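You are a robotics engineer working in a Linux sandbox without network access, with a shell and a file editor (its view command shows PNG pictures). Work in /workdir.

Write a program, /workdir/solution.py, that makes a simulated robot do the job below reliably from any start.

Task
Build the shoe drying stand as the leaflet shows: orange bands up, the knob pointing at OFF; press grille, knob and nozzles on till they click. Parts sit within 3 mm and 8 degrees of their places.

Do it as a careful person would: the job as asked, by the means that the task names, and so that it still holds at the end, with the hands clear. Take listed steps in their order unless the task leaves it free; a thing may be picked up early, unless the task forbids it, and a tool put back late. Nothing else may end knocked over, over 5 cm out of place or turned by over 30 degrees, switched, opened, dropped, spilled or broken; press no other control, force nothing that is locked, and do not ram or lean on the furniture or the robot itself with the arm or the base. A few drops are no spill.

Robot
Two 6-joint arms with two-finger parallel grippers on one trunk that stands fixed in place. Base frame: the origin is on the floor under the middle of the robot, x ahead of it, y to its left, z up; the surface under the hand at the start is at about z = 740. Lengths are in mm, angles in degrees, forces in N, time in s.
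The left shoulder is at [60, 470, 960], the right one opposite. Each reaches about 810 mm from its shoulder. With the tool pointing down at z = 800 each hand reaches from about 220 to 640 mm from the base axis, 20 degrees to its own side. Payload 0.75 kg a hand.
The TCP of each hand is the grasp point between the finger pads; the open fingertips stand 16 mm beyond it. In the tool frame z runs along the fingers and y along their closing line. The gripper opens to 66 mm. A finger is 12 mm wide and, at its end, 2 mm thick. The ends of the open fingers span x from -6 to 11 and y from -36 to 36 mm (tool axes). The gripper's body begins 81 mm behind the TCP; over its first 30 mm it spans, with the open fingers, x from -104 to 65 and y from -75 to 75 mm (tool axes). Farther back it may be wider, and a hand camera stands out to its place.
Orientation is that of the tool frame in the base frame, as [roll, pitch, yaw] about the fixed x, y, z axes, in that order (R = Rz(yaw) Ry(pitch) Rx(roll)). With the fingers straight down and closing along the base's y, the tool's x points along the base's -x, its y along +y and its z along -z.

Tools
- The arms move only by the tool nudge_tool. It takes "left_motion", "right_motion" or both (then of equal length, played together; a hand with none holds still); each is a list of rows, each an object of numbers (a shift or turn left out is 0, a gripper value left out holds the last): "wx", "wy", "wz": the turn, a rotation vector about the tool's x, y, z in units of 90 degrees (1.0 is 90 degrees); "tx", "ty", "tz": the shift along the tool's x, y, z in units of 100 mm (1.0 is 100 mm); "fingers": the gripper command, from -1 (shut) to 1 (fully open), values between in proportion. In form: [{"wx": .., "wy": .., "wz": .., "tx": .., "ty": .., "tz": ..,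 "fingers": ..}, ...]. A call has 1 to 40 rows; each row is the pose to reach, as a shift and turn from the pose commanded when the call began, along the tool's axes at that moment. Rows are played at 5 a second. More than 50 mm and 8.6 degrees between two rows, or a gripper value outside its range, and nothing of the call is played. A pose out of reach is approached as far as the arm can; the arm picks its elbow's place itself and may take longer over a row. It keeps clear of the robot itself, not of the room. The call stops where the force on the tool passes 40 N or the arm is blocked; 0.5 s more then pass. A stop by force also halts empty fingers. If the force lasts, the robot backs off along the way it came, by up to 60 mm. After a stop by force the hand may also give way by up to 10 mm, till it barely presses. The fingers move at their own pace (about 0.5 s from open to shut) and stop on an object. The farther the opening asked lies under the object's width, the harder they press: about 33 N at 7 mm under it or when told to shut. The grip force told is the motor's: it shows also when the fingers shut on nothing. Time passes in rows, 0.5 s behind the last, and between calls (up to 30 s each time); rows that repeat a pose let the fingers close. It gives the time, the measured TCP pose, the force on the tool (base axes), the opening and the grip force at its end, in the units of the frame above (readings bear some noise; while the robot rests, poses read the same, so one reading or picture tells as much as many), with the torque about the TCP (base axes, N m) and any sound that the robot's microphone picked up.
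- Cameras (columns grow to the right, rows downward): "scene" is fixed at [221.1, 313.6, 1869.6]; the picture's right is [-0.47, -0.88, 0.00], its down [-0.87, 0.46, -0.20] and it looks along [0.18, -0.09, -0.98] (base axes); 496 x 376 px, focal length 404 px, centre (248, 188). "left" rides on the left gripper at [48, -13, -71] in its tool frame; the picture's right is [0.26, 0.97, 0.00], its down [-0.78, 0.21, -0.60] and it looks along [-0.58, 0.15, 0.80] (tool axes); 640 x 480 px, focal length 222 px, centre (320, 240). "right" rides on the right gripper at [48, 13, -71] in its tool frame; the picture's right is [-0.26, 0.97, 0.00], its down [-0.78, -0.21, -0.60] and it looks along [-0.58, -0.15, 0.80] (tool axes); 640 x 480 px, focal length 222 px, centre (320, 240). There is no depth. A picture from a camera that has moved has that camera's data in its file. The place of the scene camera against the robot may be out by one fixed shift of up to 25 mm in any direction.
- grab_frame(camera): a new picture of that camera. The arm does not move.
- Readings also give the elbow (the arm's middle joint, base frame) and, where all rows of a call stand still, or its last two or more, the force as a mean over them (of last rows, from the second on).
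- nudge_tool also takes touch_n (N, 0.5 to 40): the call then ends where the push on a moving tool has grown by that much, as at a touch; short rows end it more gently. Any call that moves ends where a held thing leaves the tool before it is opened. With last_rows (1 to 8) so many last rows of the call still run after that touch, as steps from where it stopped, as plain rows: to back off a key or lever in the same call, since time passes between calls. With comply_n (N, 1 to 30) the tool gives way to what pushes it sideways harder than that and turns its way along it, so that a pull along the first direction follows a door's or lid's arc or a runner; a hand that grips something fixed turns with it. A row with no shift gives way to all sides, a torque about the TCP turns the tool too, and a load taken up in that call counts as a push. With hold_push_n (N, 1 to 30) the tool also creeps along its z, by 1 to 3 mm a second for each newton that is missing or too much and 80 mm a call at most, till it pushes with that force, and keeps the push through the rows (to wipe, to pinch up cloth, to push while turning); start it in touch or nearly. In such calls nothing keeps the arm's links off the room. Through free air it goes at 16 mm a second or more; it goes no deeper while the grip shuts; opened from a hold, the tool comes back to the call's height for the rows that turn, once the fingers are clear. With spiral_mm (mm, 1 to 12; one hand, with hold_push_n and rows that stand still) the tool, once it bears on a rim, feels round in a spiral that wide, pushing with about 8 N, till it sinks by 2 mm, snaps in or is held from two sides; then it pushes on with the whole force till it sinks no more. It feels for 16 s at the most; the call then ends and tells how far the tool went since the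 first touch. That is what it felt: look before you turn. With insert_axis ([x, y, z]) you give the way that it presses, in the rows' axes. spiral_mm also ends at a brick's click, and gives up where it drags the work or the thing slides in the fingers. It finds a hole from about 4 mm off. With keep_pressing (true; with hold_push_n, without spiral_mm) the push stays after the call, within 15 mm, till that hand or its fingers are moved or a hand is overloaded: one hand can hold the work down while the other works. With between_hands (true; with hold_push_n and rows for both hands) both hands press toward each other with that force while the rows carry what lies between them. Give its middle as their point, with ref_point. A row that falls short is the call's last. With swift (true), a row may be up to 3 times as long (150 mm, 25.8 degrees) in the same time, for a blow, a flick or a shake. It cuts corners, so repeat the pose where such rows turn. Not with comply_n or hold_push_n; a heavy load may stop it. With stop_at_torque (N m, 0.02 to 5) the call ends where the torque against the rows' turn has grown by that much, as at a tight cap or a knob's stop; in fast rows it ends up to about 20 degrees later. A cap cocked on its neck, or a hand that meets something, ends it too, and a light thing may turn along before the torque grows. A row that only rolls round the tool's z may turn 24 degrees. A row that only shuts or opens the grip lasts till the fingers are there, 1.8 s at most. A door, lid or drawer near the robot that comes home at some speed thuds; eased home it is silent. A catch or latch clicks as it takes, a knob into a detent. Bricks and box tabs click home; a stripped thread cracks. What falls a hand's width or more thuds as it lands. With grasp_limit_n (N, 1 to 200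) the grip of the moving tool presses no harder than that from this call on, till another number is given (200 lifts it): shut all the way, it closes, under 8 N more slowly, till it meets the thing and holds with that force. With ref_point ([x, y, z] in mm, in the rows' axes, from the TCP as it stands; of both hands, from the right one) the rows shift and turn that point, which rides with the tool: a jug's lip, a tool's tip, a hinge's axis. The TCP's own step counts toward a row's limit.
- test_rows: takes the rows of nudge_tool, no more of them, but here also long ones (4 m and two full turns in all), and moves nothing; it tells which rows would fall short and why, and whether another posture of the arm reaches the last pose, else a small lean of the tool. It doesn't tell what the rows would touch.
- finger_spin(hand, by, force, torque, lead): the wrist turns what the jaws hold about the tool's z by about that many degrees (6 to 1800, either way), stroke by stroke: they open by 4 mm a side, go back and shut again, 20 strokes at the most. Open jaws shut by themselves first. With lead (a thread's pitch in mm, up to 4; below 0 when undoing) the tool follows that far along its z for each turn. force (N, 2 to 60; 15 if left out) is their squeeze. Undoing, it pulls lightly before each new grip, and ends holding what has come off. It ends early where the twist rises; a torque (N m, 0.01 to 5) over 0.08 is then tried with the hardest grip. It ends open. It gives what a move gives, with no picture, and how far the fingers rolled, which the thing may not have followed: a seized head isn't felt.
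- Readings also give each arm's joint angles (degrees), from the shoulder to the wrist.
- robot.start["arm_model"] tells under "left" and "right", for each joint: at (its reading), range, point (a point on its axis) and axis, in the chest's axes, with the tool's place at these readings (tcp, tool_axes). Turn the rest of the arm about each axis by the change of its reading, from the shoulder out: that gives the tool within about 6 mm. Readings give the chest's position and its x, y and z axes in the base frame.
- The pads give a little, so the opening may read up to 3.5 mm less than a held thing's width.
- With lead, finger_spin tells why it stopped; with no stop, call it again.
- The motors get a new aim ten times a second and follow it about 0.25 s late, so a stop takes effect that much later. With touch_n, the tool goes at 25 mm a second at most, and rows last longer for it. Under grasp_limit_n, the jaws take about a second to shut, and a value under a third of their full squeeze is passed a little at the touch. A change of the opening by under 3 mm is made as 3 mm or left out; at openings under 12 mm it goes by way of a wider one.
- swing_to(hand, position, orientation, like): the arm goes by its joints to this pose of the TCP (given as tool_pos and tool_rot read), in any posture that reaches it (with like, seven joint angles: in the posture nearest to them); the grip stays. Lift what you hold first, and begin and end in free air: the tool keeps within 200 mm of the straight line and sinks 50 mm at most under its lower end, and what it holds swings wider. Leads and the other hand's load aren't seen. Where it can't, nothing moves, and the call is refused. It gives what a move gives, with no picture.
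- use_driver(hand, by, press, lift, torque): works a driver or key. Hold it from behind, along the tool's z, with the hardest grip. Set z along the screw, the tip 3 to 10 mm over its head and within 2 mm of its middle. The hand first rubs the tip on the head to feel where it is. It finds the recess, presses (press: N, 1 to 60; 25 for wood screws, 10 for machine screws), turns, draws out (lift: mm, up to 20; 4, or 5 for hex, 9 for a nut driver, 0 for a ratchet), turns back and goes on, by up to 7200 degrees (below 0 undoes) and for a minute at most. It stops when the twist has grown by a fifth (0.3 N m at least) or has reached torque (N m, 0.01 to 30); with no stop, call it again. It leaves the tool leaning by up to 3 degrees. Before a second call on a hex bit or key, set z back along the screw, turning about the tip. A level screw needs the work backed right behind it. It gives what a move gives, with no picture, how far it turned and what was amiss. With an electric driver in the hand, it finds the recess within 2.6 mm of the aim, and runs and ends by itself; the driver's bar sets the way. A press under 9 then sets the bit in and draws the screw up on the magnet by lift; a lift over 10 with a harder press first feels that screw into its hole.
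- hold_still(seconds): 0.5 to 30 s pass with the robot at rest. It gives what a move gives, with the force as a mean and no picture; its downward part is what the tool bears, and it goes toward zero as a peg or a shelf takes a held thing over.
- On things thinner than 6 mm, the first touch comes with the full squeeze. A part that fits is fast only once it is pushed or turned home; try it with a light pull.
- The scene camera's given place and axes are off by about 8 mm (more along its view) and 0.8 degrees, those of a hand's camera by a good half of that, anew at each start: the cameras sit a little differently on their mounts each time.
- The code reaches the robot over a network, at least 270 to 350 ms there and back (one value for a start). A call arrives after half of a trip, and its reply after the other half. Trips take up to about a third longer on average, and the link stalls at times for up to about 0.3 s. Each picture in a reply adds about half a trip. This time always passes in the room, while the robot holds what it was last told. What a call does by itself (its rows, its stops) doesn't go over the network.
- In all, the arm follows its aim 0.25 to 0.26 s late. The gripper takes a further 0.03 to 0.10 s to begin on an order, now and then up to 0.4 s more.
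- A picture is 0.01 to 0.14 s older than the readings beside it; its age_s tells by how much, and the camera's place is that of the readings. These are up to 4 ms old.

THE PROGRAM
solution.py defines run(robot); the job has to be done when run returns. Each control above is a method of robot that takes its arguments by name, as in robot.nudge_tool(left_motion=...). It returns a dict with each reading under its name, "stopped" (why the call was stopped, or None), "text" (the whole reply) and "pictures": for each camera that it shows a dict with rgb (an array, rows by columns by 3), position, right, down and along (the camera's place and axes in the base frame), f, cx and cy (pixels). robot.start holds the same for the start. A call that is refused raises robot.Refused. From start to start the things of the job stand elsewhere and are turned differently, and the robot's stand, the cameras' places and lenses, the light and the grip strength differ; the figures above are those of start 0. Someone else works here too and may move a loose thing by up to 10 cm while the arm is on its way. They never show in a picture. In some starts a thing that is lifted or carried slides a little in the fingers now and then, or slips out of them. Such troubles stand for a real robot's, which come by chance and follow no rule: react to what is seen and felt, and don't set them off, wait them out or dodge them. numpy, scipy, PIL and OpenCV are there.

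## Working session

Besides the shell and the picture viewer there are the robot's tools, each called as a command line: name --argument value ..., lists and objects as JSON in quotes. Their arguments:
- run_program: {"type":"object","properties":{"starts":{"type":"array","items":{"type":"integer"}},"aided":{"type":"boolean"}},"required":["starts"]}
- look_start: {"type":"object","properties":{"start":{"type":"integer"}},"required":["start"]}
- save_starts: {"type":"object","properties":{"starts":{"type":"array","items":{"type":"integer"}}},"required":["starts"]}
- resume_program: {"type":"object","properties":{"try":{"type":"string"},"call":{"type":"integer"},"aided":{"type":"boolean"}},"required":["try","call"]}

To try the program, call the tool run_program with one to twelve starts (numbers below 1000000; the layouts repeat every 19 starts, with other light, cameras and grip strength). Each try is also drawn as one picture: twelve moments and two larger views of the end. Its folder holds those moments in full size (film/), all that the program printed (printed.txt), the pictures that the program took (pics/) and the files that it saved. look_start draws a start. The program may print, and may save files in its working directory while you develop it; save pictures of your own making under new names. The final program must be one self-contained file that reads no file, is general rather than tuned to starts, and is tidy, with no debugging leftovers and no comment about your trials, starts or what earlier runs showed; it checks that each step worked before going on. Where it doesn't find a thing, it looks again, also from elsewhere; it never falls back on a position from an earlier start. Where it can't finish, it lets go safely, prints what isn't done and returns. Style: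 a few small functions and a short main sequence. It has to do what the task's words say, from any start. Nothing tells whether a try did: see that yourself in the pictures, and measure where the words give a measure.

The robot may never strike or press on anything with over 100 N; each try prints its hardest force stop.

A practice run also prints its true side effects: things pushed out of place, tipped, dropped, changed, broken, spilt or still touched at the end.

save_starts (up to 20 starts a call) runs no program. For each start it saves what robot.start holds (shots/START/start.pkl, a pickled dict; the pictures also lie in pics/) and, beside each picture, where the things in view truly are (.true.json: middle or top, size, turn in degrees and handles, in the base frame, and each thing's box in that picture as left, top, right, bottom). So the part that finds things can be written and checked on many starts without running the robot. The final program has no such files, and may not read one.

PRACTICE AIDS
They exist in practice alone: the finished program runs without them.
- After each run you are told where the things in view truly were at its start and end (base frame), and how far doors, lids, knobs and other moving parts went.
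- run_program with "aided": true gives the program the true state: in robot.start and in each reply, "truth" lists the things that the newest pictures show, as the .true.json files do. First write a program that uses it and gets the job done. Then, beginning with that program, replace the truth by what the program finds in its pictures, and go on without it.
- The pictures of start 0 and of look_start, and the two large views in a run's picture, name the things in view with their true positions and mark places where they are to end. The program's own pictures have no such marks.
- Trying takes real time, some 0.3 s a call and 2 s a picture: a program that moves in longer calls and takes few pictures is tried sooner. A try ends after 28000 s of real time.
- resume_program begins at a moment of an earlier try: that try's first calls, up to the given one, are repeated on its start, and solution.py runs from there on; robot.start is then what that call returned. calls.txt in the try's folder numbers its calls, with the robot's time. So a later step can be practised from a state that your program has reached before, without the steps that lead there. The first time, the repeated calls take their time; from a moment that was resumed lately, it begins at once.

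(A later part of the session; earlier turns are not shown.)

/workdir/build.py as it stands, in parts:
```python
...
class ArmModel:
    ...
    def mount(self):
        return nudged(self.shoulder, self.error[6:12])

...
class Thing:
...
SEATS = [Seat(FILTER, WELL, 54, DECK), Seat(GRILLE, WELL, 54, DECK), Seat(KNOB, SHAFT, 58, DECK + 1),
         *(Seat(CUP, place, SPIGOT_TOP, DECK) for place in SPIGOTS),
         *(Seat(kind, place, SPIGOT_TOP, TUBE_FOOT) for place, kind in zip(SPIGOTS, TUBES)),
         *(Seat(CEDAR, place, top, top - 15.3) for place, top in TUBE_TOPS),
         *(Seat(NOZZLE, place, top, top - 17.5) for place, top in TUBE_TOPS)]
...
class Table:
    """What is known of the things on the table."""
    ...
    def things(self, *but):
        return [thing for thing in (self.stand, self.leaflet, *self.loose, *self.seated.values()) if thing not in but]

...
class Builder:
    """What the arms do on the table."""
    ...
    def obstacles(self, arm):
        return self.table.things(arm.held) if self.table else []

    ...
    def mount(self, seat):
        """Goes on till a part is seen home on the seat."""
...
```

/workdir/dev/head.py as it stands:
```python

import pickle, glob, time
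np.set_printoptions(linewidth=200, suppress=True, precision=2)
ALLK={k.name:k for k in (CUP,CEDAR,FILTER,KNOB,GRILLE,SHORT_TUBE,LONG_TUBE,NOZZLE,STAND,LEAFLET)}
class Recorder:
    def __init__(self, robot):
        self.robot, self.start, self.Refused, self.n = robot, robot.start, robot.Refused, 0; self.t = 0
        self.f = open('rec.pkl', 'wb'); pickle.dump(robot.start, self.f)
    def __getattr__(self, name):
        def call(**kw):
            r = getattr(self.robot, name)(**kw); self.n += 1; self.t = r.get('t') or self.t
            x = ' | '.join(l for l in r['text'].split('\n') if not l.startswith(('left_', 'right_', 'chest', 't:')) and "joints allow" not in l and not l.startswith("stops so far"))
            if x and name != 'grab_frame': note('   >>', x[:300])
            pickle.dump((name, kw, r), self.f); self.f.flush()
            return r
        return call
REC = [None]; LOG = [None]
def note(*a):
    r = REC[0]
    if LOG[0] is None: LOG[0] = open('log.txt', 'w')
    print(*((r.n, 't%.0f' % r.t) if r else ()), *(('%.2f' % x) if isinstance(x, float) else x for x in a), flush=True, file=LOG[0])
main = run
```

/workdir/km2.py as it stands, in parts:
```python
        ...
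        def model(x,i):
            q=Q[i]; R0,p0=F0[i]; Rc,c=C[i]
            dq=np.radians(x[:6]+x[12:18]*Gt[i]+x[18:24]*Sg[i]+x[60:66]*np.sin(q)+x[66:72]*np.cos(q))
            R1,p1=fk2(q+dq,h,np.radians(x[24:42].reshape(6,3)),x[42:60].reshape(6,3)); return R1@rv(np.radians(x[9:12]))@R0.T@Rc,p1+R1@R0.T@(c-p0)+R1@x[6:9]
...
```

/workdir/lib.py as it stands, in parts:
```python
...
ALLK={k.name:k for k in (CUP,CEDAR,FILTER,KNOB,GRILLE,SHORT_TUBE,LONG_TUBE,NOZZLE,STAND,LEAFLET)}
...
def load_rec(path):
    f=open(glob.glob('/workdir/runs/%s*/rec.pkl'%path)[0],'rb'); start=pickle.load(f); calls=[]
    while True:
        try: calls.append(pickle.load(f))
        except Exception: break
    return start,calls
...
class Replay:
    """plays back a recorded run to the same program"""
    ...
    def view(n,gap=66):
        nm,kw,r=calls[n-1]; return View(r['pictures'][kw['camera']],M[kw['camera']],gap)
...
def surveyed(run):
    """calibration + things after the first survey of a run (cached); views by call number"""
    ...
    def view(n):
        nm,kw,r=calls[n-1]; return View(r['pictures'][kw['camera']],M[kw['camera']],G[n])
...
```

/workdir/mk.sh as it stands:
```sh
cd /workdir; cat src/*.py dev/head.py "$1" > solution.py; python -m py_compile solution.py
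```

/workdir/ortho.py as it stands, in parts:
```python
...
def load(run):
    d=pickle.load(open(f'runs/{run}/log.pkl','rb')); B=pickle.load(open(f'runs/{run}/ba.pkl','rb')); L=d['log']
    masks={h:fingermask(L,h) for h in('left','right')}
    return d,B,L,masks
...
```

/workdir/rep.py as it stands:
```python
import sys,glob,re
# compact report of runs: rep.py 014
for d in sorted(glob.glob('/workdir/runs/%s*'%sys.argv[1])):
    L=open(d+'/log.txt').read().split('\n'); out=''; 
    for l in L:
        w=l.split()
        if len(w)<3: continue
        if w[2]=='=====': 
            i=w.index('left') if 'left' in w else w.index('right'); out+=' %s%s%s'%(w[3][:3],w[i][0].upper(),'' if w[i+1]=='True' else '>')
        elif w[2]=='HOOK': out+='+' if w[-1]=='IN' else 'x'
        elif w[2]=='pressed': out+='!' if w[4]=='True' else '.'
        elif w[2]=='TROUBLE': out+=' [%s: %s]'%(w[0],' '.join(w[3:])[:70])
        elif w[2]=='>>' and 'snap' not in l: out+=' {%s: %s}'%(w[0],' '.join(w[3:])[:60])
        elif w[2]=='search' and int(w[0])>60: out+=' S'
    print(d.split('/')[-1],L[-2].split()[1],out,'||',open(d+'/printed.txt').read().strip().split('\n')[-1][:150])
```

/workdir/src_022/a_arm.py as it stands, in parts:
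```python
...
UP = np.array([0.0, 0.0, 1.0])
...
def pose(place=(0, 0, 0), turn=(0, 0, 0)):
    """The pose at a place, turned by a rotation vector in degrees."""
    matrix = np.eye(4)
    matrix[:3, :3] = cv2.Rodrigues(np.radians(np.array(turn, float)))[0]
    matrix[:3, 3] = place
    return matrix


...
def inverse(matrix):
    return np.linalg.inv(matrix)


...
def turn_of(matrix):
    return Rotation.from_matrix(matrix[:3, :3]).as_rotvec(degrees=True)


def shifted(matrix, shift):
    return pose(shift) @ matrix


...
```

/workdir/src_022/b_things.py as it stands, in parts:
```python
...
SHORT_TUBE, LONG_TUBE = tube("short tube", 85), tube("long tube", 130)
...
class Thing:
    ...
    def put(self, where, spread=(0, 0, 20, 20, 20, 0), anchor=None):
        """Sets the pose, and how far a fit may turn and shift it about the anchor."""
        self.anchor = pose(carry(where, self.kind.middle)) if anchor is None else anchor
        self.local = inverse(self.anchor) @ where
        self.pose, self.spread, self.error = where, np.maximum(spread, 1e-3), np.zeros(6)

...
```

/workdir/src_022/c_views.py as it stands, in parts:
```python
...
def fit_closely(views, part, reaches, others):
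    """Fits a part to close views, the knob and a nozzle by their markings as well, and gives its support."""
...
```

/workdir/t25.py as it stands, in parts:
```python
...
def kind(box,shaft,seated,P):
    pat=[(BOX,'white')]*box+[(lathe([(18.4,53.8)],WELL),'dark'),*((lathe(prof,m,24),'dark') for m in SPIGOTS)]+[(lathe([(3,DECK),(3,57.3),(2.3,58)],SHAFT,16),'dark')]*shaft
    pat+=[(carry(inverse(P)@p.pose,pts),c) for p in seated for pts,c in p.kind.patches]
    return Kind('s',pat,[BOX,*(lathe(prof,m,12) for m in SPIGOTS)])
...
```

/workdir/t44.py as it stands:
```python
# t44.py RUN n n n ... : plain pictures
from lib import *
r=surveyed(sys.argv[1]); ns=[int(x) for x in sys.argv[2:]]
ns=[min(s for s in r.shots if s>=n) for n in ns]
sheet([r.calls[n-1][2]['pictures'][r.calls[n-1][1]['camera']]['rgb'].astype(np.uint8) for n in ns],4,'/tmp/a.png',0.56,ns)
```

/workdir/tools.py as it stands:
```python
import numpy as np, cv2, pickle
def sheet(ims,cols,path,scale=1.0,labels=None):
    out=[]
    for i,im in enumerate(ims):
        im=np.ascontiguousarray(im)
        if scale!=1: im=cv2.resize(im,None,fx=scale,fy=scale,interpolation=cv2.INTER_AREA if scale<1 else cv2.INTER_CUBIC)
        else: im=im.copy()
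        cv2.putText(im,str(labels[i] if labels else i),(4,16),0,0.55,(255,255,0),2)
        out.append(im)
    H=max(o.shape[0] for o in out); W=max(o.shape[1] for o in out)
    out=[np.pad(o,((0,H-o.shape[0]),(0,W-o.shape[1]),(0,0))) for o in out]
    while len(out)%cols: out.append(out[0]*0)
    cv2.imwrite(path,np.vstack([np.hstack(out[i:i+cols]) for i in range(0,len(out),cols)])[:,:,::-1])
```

```bash
cd /workdir; cp solution.py keep_022.py; python rep.py 022 | cut -c1-700; grep "knob off" runs/022*/log.txt | cut -c1-160; grep -h "after" runs/022*/log.txt | awk '{printf "%s ",$4}'
```

```text
022_start23 t1364  filL+... griL+..! knoL+.! {116: heard: pop} driR> [125: the drip cup is not where it was] S driR> driL+. driL+. driL+. driL+. shoL+. shoL+. lonR> lonL+. lonL+. cedL+. cedR> cedL+. cedL+. cedL+.. nozR+.! nozL> nozL+.! nozL+! nozL+! || The stand is built.
022_start30 t1353  filR> filL+. griL+.! knoL+! driL+. driL [139: the drip cup is not where it was] S driL+. driL+. driR> driL+. shoL+. shoR> shoL+. lonL+. lonL+. cedL+. cedL+. cedL+. cedL+. nozL+.! nozL> nozL+! nozL+.! nozR> nozL+! || The stand is built.
022_start32 t1539  filL+. griL+.! knoL> knoLx+! driL+. driL+. driR> driL+. driR> driL+. shoL+. shoR> shoL+. lonLxxxxxxxx [330: the long tube does not go in] S S lonL+. lonL+. cedL+. cedL+. cedL+. cedR> cedL+. nozL+! nozL+! nozL+! nozR+.! || The stand is built.
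022_start33 t1202  filL+. griL+.! knoL> knoLxx+..! driR+. driR> driL+. driL+. driL+. shoL+. shoL+. lonL+. lonL+. cedL+. cedL+. cedLx+. cedL+. nozR+.! nozR> nozL+! nozL+.! nozL+! || The stand is built.
022_start34 t1220  filL+. griL+.! knoL+.! driL+. driL+. driL+. driR> driL+. shoL+. shoR> shoL+. lonL+. lonL+. cedL+. cedL+. cedL... cedL+. cedR> cedL+. nozL+.! nozL> nozL+.! nozR> nozL+! nozR+! || The stand is built.
022_start36 t1319  filL+. griL+.! knoL+! driL+. driL+. driL+. driR+. shoL+. shoL+. lonL+. lonR [249: the long tube is held badly] S lonR+. cedL+. cedL+. cedL+. cedL+. nozLxx+! nozL+.! nozR> nozL+.! nozR+.! || The stand is built.
runs/022_start23/log.txt:108 t304 knob off by 3.05
runs/022_start23/log.txt:110 t306 knob off by -1.28
runs/022_start30/log.txt:110 t312 knob off by -1.37
runs/022_start32/log.txt:116 t332 knob off by 2.20
runs/022_start32/log.txt:118 t334 knob off by 1.05
runs/022_start33/log.txt:125 t346 knob off by -0.41
runs/022_start34/log.txt:104 t282 knob off by -0.11
runs/022_start36/log.txt:98 t276 knob off by -1.97
runs/022_start36/log.txt:100 t279 knob off by 1.03
-0.06 -1.72 -0.17 -3.91 -1.10 -1.19 -0.36 -1.11 -1.05 -0.37 -1.13 -0.94 -0.05 0.55 -0.56 -1.67 -1.34 -0.51 -0.31 -1.13 -1.05 -0.57 -0.80 -1.58 0.38 0.26 0.17 -0.86 0.07 -1.14 -0.49 -0.67 0.05 -0.88 -0.82 0.22 
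```

```bash
cd /workdir; awk '$1>=98 && $1<=120' runs/022_start23/log.txt | cut -c1-150; python - <<'EOF'
from lib import *
start,calls=load_rec('022_start23')
for n in range(106,120):
    nm,kw,r=calls[n-1]
    if nm!='grab_frame': print(n,len(kw['left_motion']),r['left_tool_pos'],r['left_tool_rot'],r['left_wrist_force'],r['left_torque'],r['left_finger_gap'],[l for l in r['text'].split('\n') if 'heard' in l])
EOF
grep -l "pop" runs/0*/log.txt; grep -c "pop" runs/0*/log.txt | grep -v ":0"
```

```text
99 t283 refit [ 1.14  0.06 -0.35] 0.72
102 t288 closed [-0.37  0.56 -1.02] 26.50
102 t288 tilt 0 0.67 9.58
104 t293 in hand [-0.12  1.22 -1.18] [ 1.58  0.64 -0.11] 0.54 6 25
104 t293 stand [ 0.35 -0.61 -0.95] 0.55
107 t304 HOOK knob 0 [ 5.4 -0.2  7.2] [-0.1 -0.7 -1.5] [-0.6 -0.6 -5.7] IN
108 t304 in hand [0.56 5.36 3.11] [-1.98 -0.46 -0.38] 0.60 0 0
108 t304 knob off by 3.05
110 t306 in hand [ 0.16  4.14 -1.42] [-0.46  0.   -0.65] 0.56 0 0
110 t306 knob off by -1.28
111 t309 down 6.89
113 t313 pressed 16 False 6.93
114 t315    >> heard: snap
115 t317 pressed 22 True -2.24
116 t320    >> heard: pop
117 t321 after -1.72
120 t324 on seat [0.69 0.69 0.34 0.22] [0.4  0.62 0.82]
120 t324 ===== drip cup right False 1.77 12.00 12.00
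106 9 [636.9, 292.1, 820.2] [176.8, 34.2, 157.9] [-17.0, 5.5, 6.8] [0.01, -0.02, 0.01] 26.5 []
107 19 [645.5, 291.4, 815.3] [177.9, 15.1, 159.3] [-13.0, 4.6, 2.2] [-0.12, -0.18, -0.01] 26.5 []
109 6 [645.8, 291.3, 815.0] [177.6, 15.1, 162.2] [-0.3, 0.5, 4.5] [-0.08, -0.04, -0.01] 26.5 []
111 4 [646.0, 291.2, 814.6] [177.4, 15.3, 162.1] [1.3, -0.6, 13.8] [0.03, 0.43, 0.02] 26.5 []
112 8 [645.8, 291.3, 814.3] [177.4, 15.2, 162.1] [8.7, -2.4, 16.9] [0.09, 0.15, 0.01] 26.5 []
113 3 [645.6, 291.2, 814.6] [177.4, 15.0, 162.1] [-1.1, 0.4, -1.4] [0.0, -0.09, 0.03] 26.5 []
114 8 [643.0, 292.1, 804.9] [177.6, 14.1, 162.2] [8.3, -3.5, 13.0] [-0.3, 0.21, -0.02] 26.5 ['heard: snap']
115 3 [642.7, 292.0, 805.3] [177.7, 14.1, 162.4] [-7.3, 2.6, -2.8] [-0.16, -0.13, -0.06] 26.5 []
116 8 [642.9, 292.3, 804.7] [177.7, 14.1, 162.5] [1.4, -0.8, 17.8] [-0.18, -0.07, -0.03] 26.5 ['heard: pop']
117 3 [643.0, 292.0, 805.8] [177.7, 14.0, 162.5] [-3.7, 1.9, 1.0] [-0.01, 0.1, 0.02] 26.5 []
118 1 [644.1, 291.7, 806.4] [177.7, 14.3, 162.4] [-1.0, -0.3, 0.1] [0.0, 0.16, 0.04] 43.5 []
119 6 [643.8, 291.4, 874.8] [177.6, 14.2, 162.7] [2.6, -0.5, -5.2] [-0.01, -0.24, 0.01] 43.5 []
runs/022_start23/log.txt
runs/022_start23/log.txt:1
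```

```bash
cd /workdir; awk '$1>=262 && $1<=450' runs/022_start32/log.txt | grep -v "best turn" | cut -c1-150; echo; awk '$1>=236 && $1<=250' runs/022_start36/log.txt | cut -c1-150
```

```text
263 t698 refit [ 0.   -0.07  0.03] 0.65
265 t702 closed [ 0.04 -0.73 -0.73] 29.70
265 t702 tilt 0 0.01 19.64
267 t707 in hand [ 0.06  0.06 -0.13] [ 0.72 -0.68 -0.96] 0.75 0 0
267 t707 stand [-0.08  0.25 -0.16] 0.53
270 t715 HOOK short tube 0 [ 4.  -0.   8.5] [ 0.3  0.  -2.4] [ 1.  -0.7 -7.4] IN
271 t717 down 0.33
273 t721 pressed 5 False 0.34
276 t725 on seat [ 0.64  0.38  0.32  0.17  0.14  0.1   0.06 -0.02] [0.88 0.67 0.29]
276 t725 ===== long tube left True 0.67 36.00 36.00
278 t730 refit [ 0.   -0.56  0.78] 0.76
280 t732 refit [-0.   -0.56  0.32] 0.81
282 t737 closed [-0.26  0.65 -0.84] 29.70
282 t737 tilt 0 0.82 40.00
284 t742 in hand [ 0.26 -2.14 -0.17] [-2.88  0.02 -6.5 ] 0.22 6 25
284 t742 stand [-0.34 -0.16  0.12] 0.45
287 t754 HOOK long tube 0 [-7.4  1.2 36. ] [-17.9   1.   35.8] [-19.1   1.2  32.5] FAIL
288 t755 tilt 0 0.53 40.00
290 t757 in hand [-0.12  4.25  0.11] [ 0.66 -0.12  1.24] 0.35 6 25
290 t757 stand [ 0.09 -0.03  0.18] 0.59
293 t767 HOOK long tube 0 [-0.5  0.4 16.6] [-6.7  0.  10.5] [-5.9  0.4  4.5] FAIL
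294 t769 tilt 0 1.30 40.00
296 t771 in hand [-0.1   3.29  0.17] [0.27 0.09 1.25] 0.32 6 25
296 t771 stand [0.04 0.05 0.15] 0.59
299 t780 HOOK long tube 0 [ 0.3 -0.1 15.8] [-6.3 -0.4  9.5] [-5.3 -0.1  2.8] FAIL
300 t782 tilt -180 0.80 40.00
302 t784 in hand [ 0.26  1.36 -0.22] [-0.42 -0.12  1.19] 0.37 6 25
302 t784 stand [ 0.61 -0.6  -1.11] 0.57
305 t794 HOOK long tube 1.30 [ 4.7 -0.2 15.1] [ 4.6 -0.2 14.5] [3.1 0.3 1.6] FAIL
306 t795 tilt -180 0.47 40.00
308 t798 in hand [-0.02  3.41 -0.  ] [-1.9  -0.04  3.32] 0.30 6 25
308 t798 stand [0.04 0.12 0.16] 0.59
311 t807 HOOK long tube -1.30 [ 4.6 -0.4 11.7] [ 2.9 -0.7 11. ] [ 1.8 -0.8  0.5] FAIL
312 t808 tilt -180 0.65 40.00
314 t810 in hand [-0.35 -2.98  0.32] [ 3.03 -0.03 -3.55] 0.31 6 25
314 t810 stand [ 0.03 -0.29 -0.21] 0.50
317 t820 HOOK long tube -2.40 [ 4.4  0.1 14.4] [ 3.5  0.3 13.7] [1.7 0.1 0.8] FAIL
318 t822 tilt -180 0.44 40.00
320 t824 in hand [ 0.34  3.06 -0.22] [-2.39  0.41  3.22] 0.27 6 25
320 t824 stand [-0.07  0.3   0.23] 0.57
323 t833 HOOK long tube 2.40 [ 4.1  0.6 11.4] [ 2.8  0.6 11.1] [2.4 1.1 0.2] FAIL
324 t835 tilt -180 0.65 40.00
326 t837 in hand [0.04 2.06 0.03] [ 0.85 -0.5  -0.33] 0.30 6 25
326 t837 stand [-0.06  0.15  0.14] 0.53
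329 t846 HOOK long tube 0 [ 3.8 -0.6 10.9] [ 3.  -0.2 10.6] [ 2.4  0.2 -0.5] FAIL
330 t847 TROUBLE the long tube does not go in
382 t985 base again 0.01 0.38 [-358.    786.55]
382 t985 stand [-0.39  0.4   0.61] 0.63
382 t985 on seat [-0.03 -0.07 -0.09 -0.11 -0.12 -0.12 -0.13 -0.12] [1.21 0.44 1.19]
382 t985 search long tube [0.79 0.78 0.74 0.45 0.42 0.36 0.35] 0
382 t985 search nozzle [0.61 0.55 0.47 0.32 0.3  0.3  0.3 ] 0
382 t985 ===== long tube left True 4.54 0.00 90.00
385 t1026 refit [-0.01 -1.62  1.22] 0.74
387 t1029 refit [-0.03 -0.35  0.25] 0.77
389 t1032 closed [-0.08  0.47  0.82] 28.70
389 t1032 tilt -180 1.36 40.00
391 t1040 in hand [ 0.28 -1.    0.13] [ 1.85 -0.3  -0.99] 0.81 0 0
391 t1040 stand [0. 0. 0.] 0.00
394 t1049 HOOK long tube 0 [ 3.7 -0.5  6.2] [-2.3  0.8 -2.9] [-0.2 -0.6 -7.2] IN
395 t1051 down -0.24
397 t1055 pressed 5 False -4.12
400 t1058 on seat [ 0.58  0.    0.04  0.04  0.28 -0.02 -0.09 -0.12] [ 0.9  -0.21  0.21]
400 t1058 ===== long tube left True 2.59 63.00 63.00
402 t1064 refit [-0.   -0.43  0.  ] 0.81
404 t1066 refit [-0.   -0.68 -1.1 ] 0.75
406 t1070 closed [ 0.42  0.1  -1.11] 29.40
406 t1070 tilt 0 0.62 15.63
408 t1074 in hand [-0.37 -1.82  0.73] [ 2.74 -0.35 -0.63] 0.82 0 0
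408 t1074 stand [ 0.22  0.55 -1.04] 0.73
411 t1083 HOOK long tube 0 [4.  0.3 7.3] [-1.8 -0.2 -0.9] [ 0.3 -1.2 -6.5] IN
412 t1085 down -0.80
414 t1089 pressed 5 False -1.80
417 t1092 on seat [ 0.79  0.31  0.1   0.08  0.05 -0.04 -0.08 -0.04] [ 1.   -0.09  0.9 ]
417 t1092 ===== cedar insert left True 0.41 0.00 0.00
419 t1102 refit [ 0.   -0.04 -0.23] 0.69
421 t1105 refit [0.   0.18 0.09] 0.74
423 t1109 closed [-0.65  0.03 -0.59] 22.40
423 t1109 tilt 0 0.00 11.18
426 t1121 in hand [ 0.09  1.75 -0.06] [ 0.18 -0.12 -0.6 ] 0.58 0 0
426 t1121 stand [-0.22 -0.84  2.14] 0.59
429 t1129 HOOK cedar insert 0 [-3.1 -0.4  4.6] [ 2.  -0.9 -0.9] [-0.2 -0.2 -6.8] IN
430 t1131 down 0.57
432 t1134 pressed 5 False 0.08
435 t1138 on seat [0.56 0.56 0.56 0.14 0.29] [1.16 2.04 0.37]
435 t1138 ===== cedar insert left True 1.75 36.00 36.00
438 t1152 refit [-0.   -0.08  0.02] 0.64
440 t1155 refit [-0.   -0.09  0.09] 0.71
442 t1159 closed [0.28 0.92 1.04] 22.40
442 t1159 tilt 0 0.00 11.37
444 t1164 in hand [-0.   -0.06  0.04] [-0.11  0.34 -0.1 ] 0.56 0 0
444 t1164 stand [ 0.02  0.28 -0.51] 0.56
447 t1172 HOOK cedar insert 0 [-4.7 -0.3  5.3] [ 1.7 -0.9 -1. ] [ 0.5 -1.  -7.8] IN
448 t1174 down 0.29
450 t1177 pressed 5 False 0.10

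237 t598 pressed 5 False 0.43
240 t602 on seat [0.77 0.47 0.4  0.18 0.12 0.09 0.06 0.1 ] [1.21 0.89 0.33]
240 t602 ===== long tube right True 1.37 48.00 48.00
243 t614 refit [ 0.   -0.01 -0.88] 0.81
245 t617 refit [ 0.   -0.07 -0.33] 0.79
247 t621 closed [ 0.18 -0.51 -0.87] 29.70
247 t621 best turn 0 0.85
247 t621 tilt 0 2.14 40.00
249 t625 in hand [ -0.29 -10.51   0.22] [1.96 0.67 2.63] 0.60 0 -12
249 t625 best turn -180 inf
249 t625 TROUBLE the long tube is held badly
```

```bash
cd /workdir; awk '$1>=100 && $1<=138' runs/022_start33/log.txt | grep -v "best turn" | cut -c1-150 | tail -24; echo; awk '/===== cedar/{n++} n==2||n==3' runs/022_start34/log.txt | grep -v "best turn" | cut -c1-150; rm -f /tmp/a.png; python t44.py 022_start32 280 284 290 296 302 326 385 391
```

```text
104 t296 refit [-1.34 -0.    0.36] 0.77
107 t302 closed [ 0.26  0.95 -1.34] 26.20
107 t302 tilt 20 0.30 9.20
109 t306 in hand [ 0.41 -0.31 -0.51] [ 0.62  0.22 -0.1 ] 0.63 0 0
109 t306 stand [ 0.26 -0.35  1.67] 0.76
112 t316 HOOK knob 0 [5.8 0.8 6.1] [-1.9  4.3  1.3] [-2.   3.9  0. ] FAIL
113 t318 tilt 20 0.34 8.70
115 t321 in hand [ 0.52 -0.67  0.78] [-0.07  0.39  0.03] 0.61 0 0
115 t321 stand [0.07 0.51 0.07] 0.79
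118 t331 HOOK knob 0 [6.2 1.6 6.8] [-1.   2.4  0.4] [-2.8  2.4 -0.2] FAIL
119 t333 tilt 20 0.40 8.62
121 t336 in hand [ 0.58  0.41 -1.52] [0.23 0.62 1.02] 0.61 0 0
121 t336 stand [-0.04 -0.2   0.03] 0.74
124 t346 HOOK knob 0 [5.5 0.2 6.1] [-2.6  1.8 -0.4] [-2.3  0.  -4.4] IN
125 t346 in hand [ 0.45 -0.18 -0.23] [ 0.1  -0.82 -2.05] 0.51 6 25
125 t346 knob off by -0.41
126 t349 down 2.67
128 t353 pressed 16 False 1.07
130 t357 pressed 22 False 1.17
132 t361    >> heard: snap
132 t361 pressed 27 True -0.94
134 t366 after -1.13
137 t369 on seat [0.66 0.67 0.65 0.37] [0.61 2.14 4.34]
137 t369 ===== drip cup right True 0.72 30.00 30.00

296 t712 ===== cedar insert left True 0.69 12.00 12.00
298 t720 refit [0.   0.15 0.48] 0.66
300 t722 refit [-0.   -0.16 -0.1 ] 0.73
302 t726 closed [-0.35 -0.27  0.3 ] 22.60
302 t726 tilt 0 0.00 10.71
304 t732 in hand [-0.1  -0.1  -0.01] [0.85 0.01 0.16] 0.63 0 0
304 t732 stand [ 0.18 -0.33  0.05] 0.60
307 t740 HOOK cedar insert 0 [-3.3 -0.6  6.1] [ 3.  -0.6 -0.7] [ 0.9 -0.3 -6.9] IN
308 t741 down 0.40
310 t745 pressed 5 False 0.00
313 t748 on seat [0.55 0.55 0.55 0.46 0.28] [0.89 6.81 0.3 ]
313 t748 ===== cedar insert left True 1.70 11.73 12.00
315 t753 refit [0.   0.05 0.2 ] 0.56
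317 t756 refit [ 0.    0.49 -0.83] 0.55
319 t760 closed [-0.95 -0.22  0.34] 22.60
320 t761 down 6.74
322 t765 pressed 5 False 6.44
324 t769 pressed 10 False 6.35
326 t773 pressed 16 False 5.86
329 t776 on seat [0.56 0.53 0.53 0.45 0.29] [0.89 0.22 0.15]
```

View /tmp/a.png

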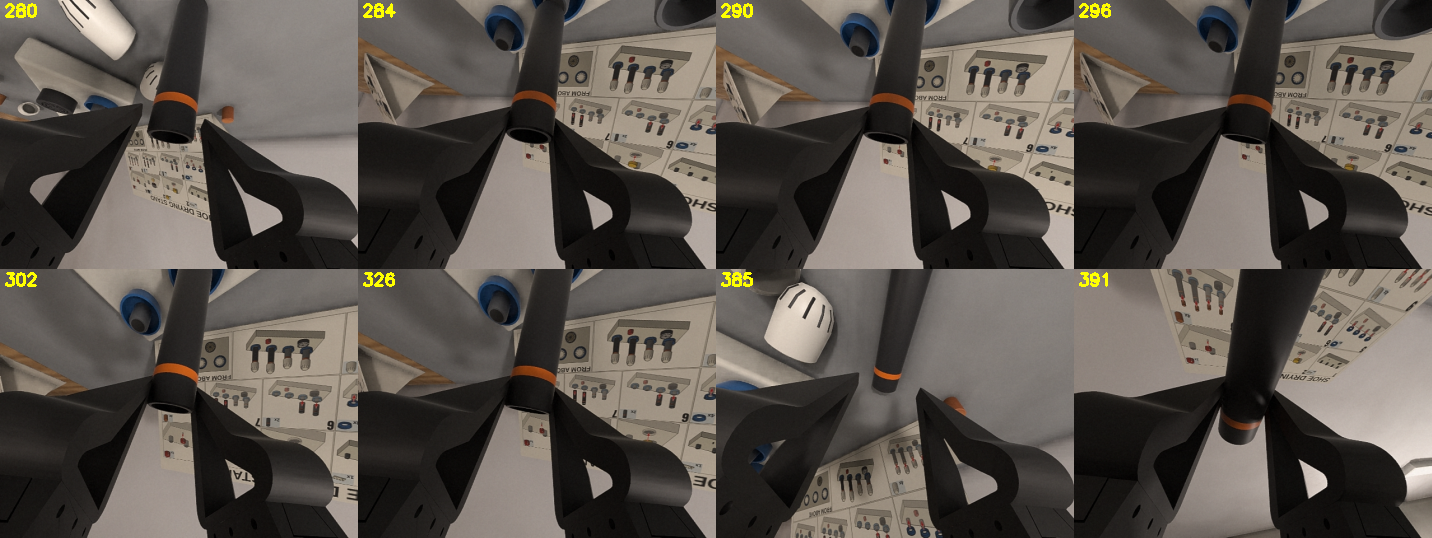

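```bash
cd /workdir; cat t47.py t48.py; ls worlds | grep hand
```

```text
# replay whole run, store in-hand cases (picture, gap, tool, grip before/after, calibration, things) for offline work
from lib import *
import build as B
run=sys.argv[1]; rep=Replay(run); out=[]
old=B.Builder.measure_grip
def mg(self,arm):
    g0=arm.grip; v=old(self,arm)
    out.append(dict(n=rep.n,side=arm.side,gap=arm.gap,tool=arm.tool,g0=g0,g1=arm.grip,kind=arm.held.kind.name,things=[(t.kind.name,t.pose) for t in self.obstacles(arm)]))
    return v
B.Builder.measure_grip=mg
b=B.Builder(rep); b.survey()
try:
    for s in SEATS: b.mount(s)
except BaseException as e: print('end',rep.n,repr(e)[:80])
pickle.dump(out,open('/workdir/worlds/hand_%s.pkl'%run,'wb')); print(run,len(out),rep.n,len(rep.calls))
from lib import *
ims=[];lab=[];last=None
for c in hand_cases(R20,[ALLK[sys.argv[1]]]):
    if last is not None and np.abs(c['tool']-last).max()<12: continue
    last=c['tool']; part=Thing(c['K'],c['tool']@c['g1']); ims.append(zoom2(c['view'],part,c['T'],c['K'].size*1.35,290)); lab.append('%s %d'%(c['run'][-2:],c['n']))
sheet(ims[:20],5,'/tmp/a.png',labels=lab)
hand_020_start19.pkl
hand_020_start22.pkl
hand_020_start26.pkl
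hand_020_start29.pkl
hand_020_start35.pkl
```

```bash
cd /workdir; cat >> dev/head.py <<'EOF'
CASES = [None]
def dump(what, **d):
    if CASES[0] is None: CASES[0] = open('cases.pkl', 'wb')
    pickle.dump(dict(d, what=what, n=REC[0].n), CASES[0]); CASES[0].flush()
def _things(ts): return [(t.kind.name, t.pose) for t in ts]
_mg, _fs, _sv = Builder.measure_grip, Table.find_on_seat, Builder.survey
def measure_grip(self, arm):
    g0 = arm.grip; v = _mg(self, arm)
    dump('hand', side=arm.side, gap=arm.gap, tool=arm.tool, g0=g0, g1=arm.grip, kind=arm.held.kind.name, things=_things(self.obstacles(arm))); return v
def find_on_seat(self, views, seat):
    dump('seat', views=len(views), seat=SEATS.index(seat), things=_things(self.things())); return _fs(self, views, seat)
def survey(self):
    _sv(self); dump('survey', cal={a.side: a.model.error for a in self.arms}, things=_things(self.table.things()))
Builder.measure_grip, Table.find_on_seat, Builder.survey = measure_grip, find_on_seat, survey
EOF
cat > t57.py <<'EOF'
# replay a run (with SRC of that run) and write runs/RUN/cases.pkl as dev/head.py does
from lib import *
import build as B
run=sys.argv[1]; rep=Replay(run); head=open('dev/head.py').read(); os.chdir('runs/'+run)
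B.REC=[rep]; B.pickle=pickle; exec(head[head.index('CASES = '):],B.__dict__)
b=B.Builder(rep); b.survey()
try:
    for s in SEATS: b.mount(s)
except BaseException as e: print('end',rep.n,repr(e)[:80])
print(run,rep.n,len(rep.calls))
EOF
cat >> lib.py <<'EOF'
def cases(runs,what,kinds=None):
    for d in sorted(sum((glob.glob('/workdir/runs/%s*/cases.pkl'%r) for r in runs),[])):
        run=d.split('/')[-2]; f=open(d,'rb'); C=[]
        while True:
            try: C.append(pickle.load(f))
            except Exception: break
        if not os.path.exists('/workdir/worlds/cal_%s.pkl'%run): pickle.dump(C[0],open('/workdir/worlds/cal_%s.pkl'%run,'wb'))
        r=surveyed(run)
        for c in C:
            K=ALLK[c['kind']] if 'kind' in c else SEATS[c['seat']].kind if 'seat' in c else None
            if c['what']==what and (not kinds or K in kinds):
                yield dict(c,run=run,r=r,view=r.view(max(s for s in r.shots if s<=c['n'])),K=K,T=[Thing(ALLK[n],P) for n,P in c['things']])
EOF
(SRC=src_022 python t57.py 022_start32; SRC=src_022 python t57.py 022_start34 ) > /tmp/o1.txt 2>&1 & sleep 3; (SRC=src_022 python t57.py 022_start33; SRC=src_022 python t57.py 022_start36) > /tmp/o2.txt 2>&1; wait; cat /tmp/o1.txt /tmp/o2.txt
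```

```text
Trying again: the long tube does not go in.
022_start32 594 595
022_start34 499 500
022_start33 474 475
Trying again: the long tube is held badly.
022_start36 511 512
```

```bash
cd /workdir; cat > t58.py <<'EOF'
from lib import *
for c in cases(['022_start32'],'hand',[LONG_TUBE]):
    if c['n'] not in (284,290): continue
    if c['n']==284: g0=c['g0']
    part=Thing(c['K'],c['tool']@g0); out=[]
    for slide in range(-35,15,7):
        for pivot in (0,-12,12):
            part.put(shifted(c['tool']@pose(turn=(0,pivot,0))@g0,UP*slide),(1.5,5,1.5,3,1.5,3),c['tool'])
            s=fit_closely([c['view']],part,(10,7,5,3,2),c['T']); d=(inverse(c['tool'])@part.pose)
            out.append((round(s,2),slide,pivot,turn_of(d@inverse(g0)).round(1),(inverse(d)[:3,3]-inverse(g0)[:3,3]).round(1)))
    for o in sorted(out,key=lambda o:-o[0])[:5]: print(c['n'],o)
EOF
python t58.py; cat runs/02[012]*/log.txt runs/016*/log.txt | awk '/=====/{k=$4} /in hand/{print k,$(NF-2)}' | python -c "
import sys,collections
d=collections.defaultdict(list)
for l in sys.stdin: k,v=l.split(); d[k].append(float(v))
for k,v in d.items(): v.sort(); print(k,len(v),v[:12],'median',v[len(v)//2])"
```

```text
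284 (np.float64(0.78), -28, 0, array([-0.1, -2. , -0.1]), array([ 1.1, -1. , 25.8]))
284 (np.float64(0.69), -21, -12, array([-0.1, -4.4, -0.1]), array([ 2.4, -2.3, 24.2]))
284 (np.float64(0.66), -28, -12, array([ 0.4, -3.9, -0.3]), array([ 2., -3., 25.]))
284 (np.float64(0.57), -28, 12, array([-0.1,  3. ,  0. ]), array([-1. ,  1.4, 28. ]))
284 (np.float64(0.54), -21, 12, array([-0.9, 13.5,  0.7]), array([ 0.5, -0.6, 22.4]))
290 (np.float64(0.88), -21, 0, array([ 0.1,  2.2, -0.1]), array([ 0.9, -0.7, 24.5]))
290 (np.float64(0.87), -28, 0, array([ 0.1,  2.3, -0.1]), array([ 0.9, -0.7, 24.5]))
290 (np.float64(0.68), -21, 12, array([-0.5, 13.7,  0.4]), array([-2.6,  3.6, 22.4]))
290 (np.float64(0.65), -28, 12, array([-0.5, 16.7,  0.5]), array([-2.7,  3.4, 28.1]))
290 (np.float64(0.5), -21, -12, array([ 0.2, -6.6, -0.2]), array([ 4.4, -4.3, 19.8]))
filter 23 [0.7, 0.73, 0.73, 0.73, 0.73, 0.74, 0.74, 0.74, 0.74, 0.75, 0.75, 0.75] median 0.75
grille 18 [0.6, 0.6, 0.62, 0.65, 0.69, 0.69, 0.71, 0.71, 0.73, 0.74, 0.75, 0.75] median 0.74
knob 40 [0.51, 0.54, 0.56, 0.56, 0.56, 0.56, 0.57, 0.58, 0.6, 0.6, 0.6, 0.6] median 0.63
drip 93 [0.5, 0.55, 0.56, 0.56, 0.6, 0.6, 0.6, 0.61, 0.61, 0.62, 0.62, 0.63] median 0.86
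short 41 [0.56, 0.58, 0.58, 0.62, 0.62, 0.65, 0.67, 0.69, 0.69, 0.69, 0.7, 0.71] median 0.75
long 47 [0.22, 0.27, 0.3, 0.3, 0.31, 0.32, 0.35, 0.37, 0.4, 0.56, 0.56, 0.56] median 0.76
cedar 87 [0.32, 0.4, 0.43, 0.44, 0.45, 0.47, 0.49, 0.5, 0.51, 0.52, 0.52, 0.52] median 0.58
nozzle 140 [0.16, 0.27, 0.36, 0.37, 0.37, 0.38, 0.39, 0.4, 0.4, 0.43, 0.43, 0.44] median 0.66
```

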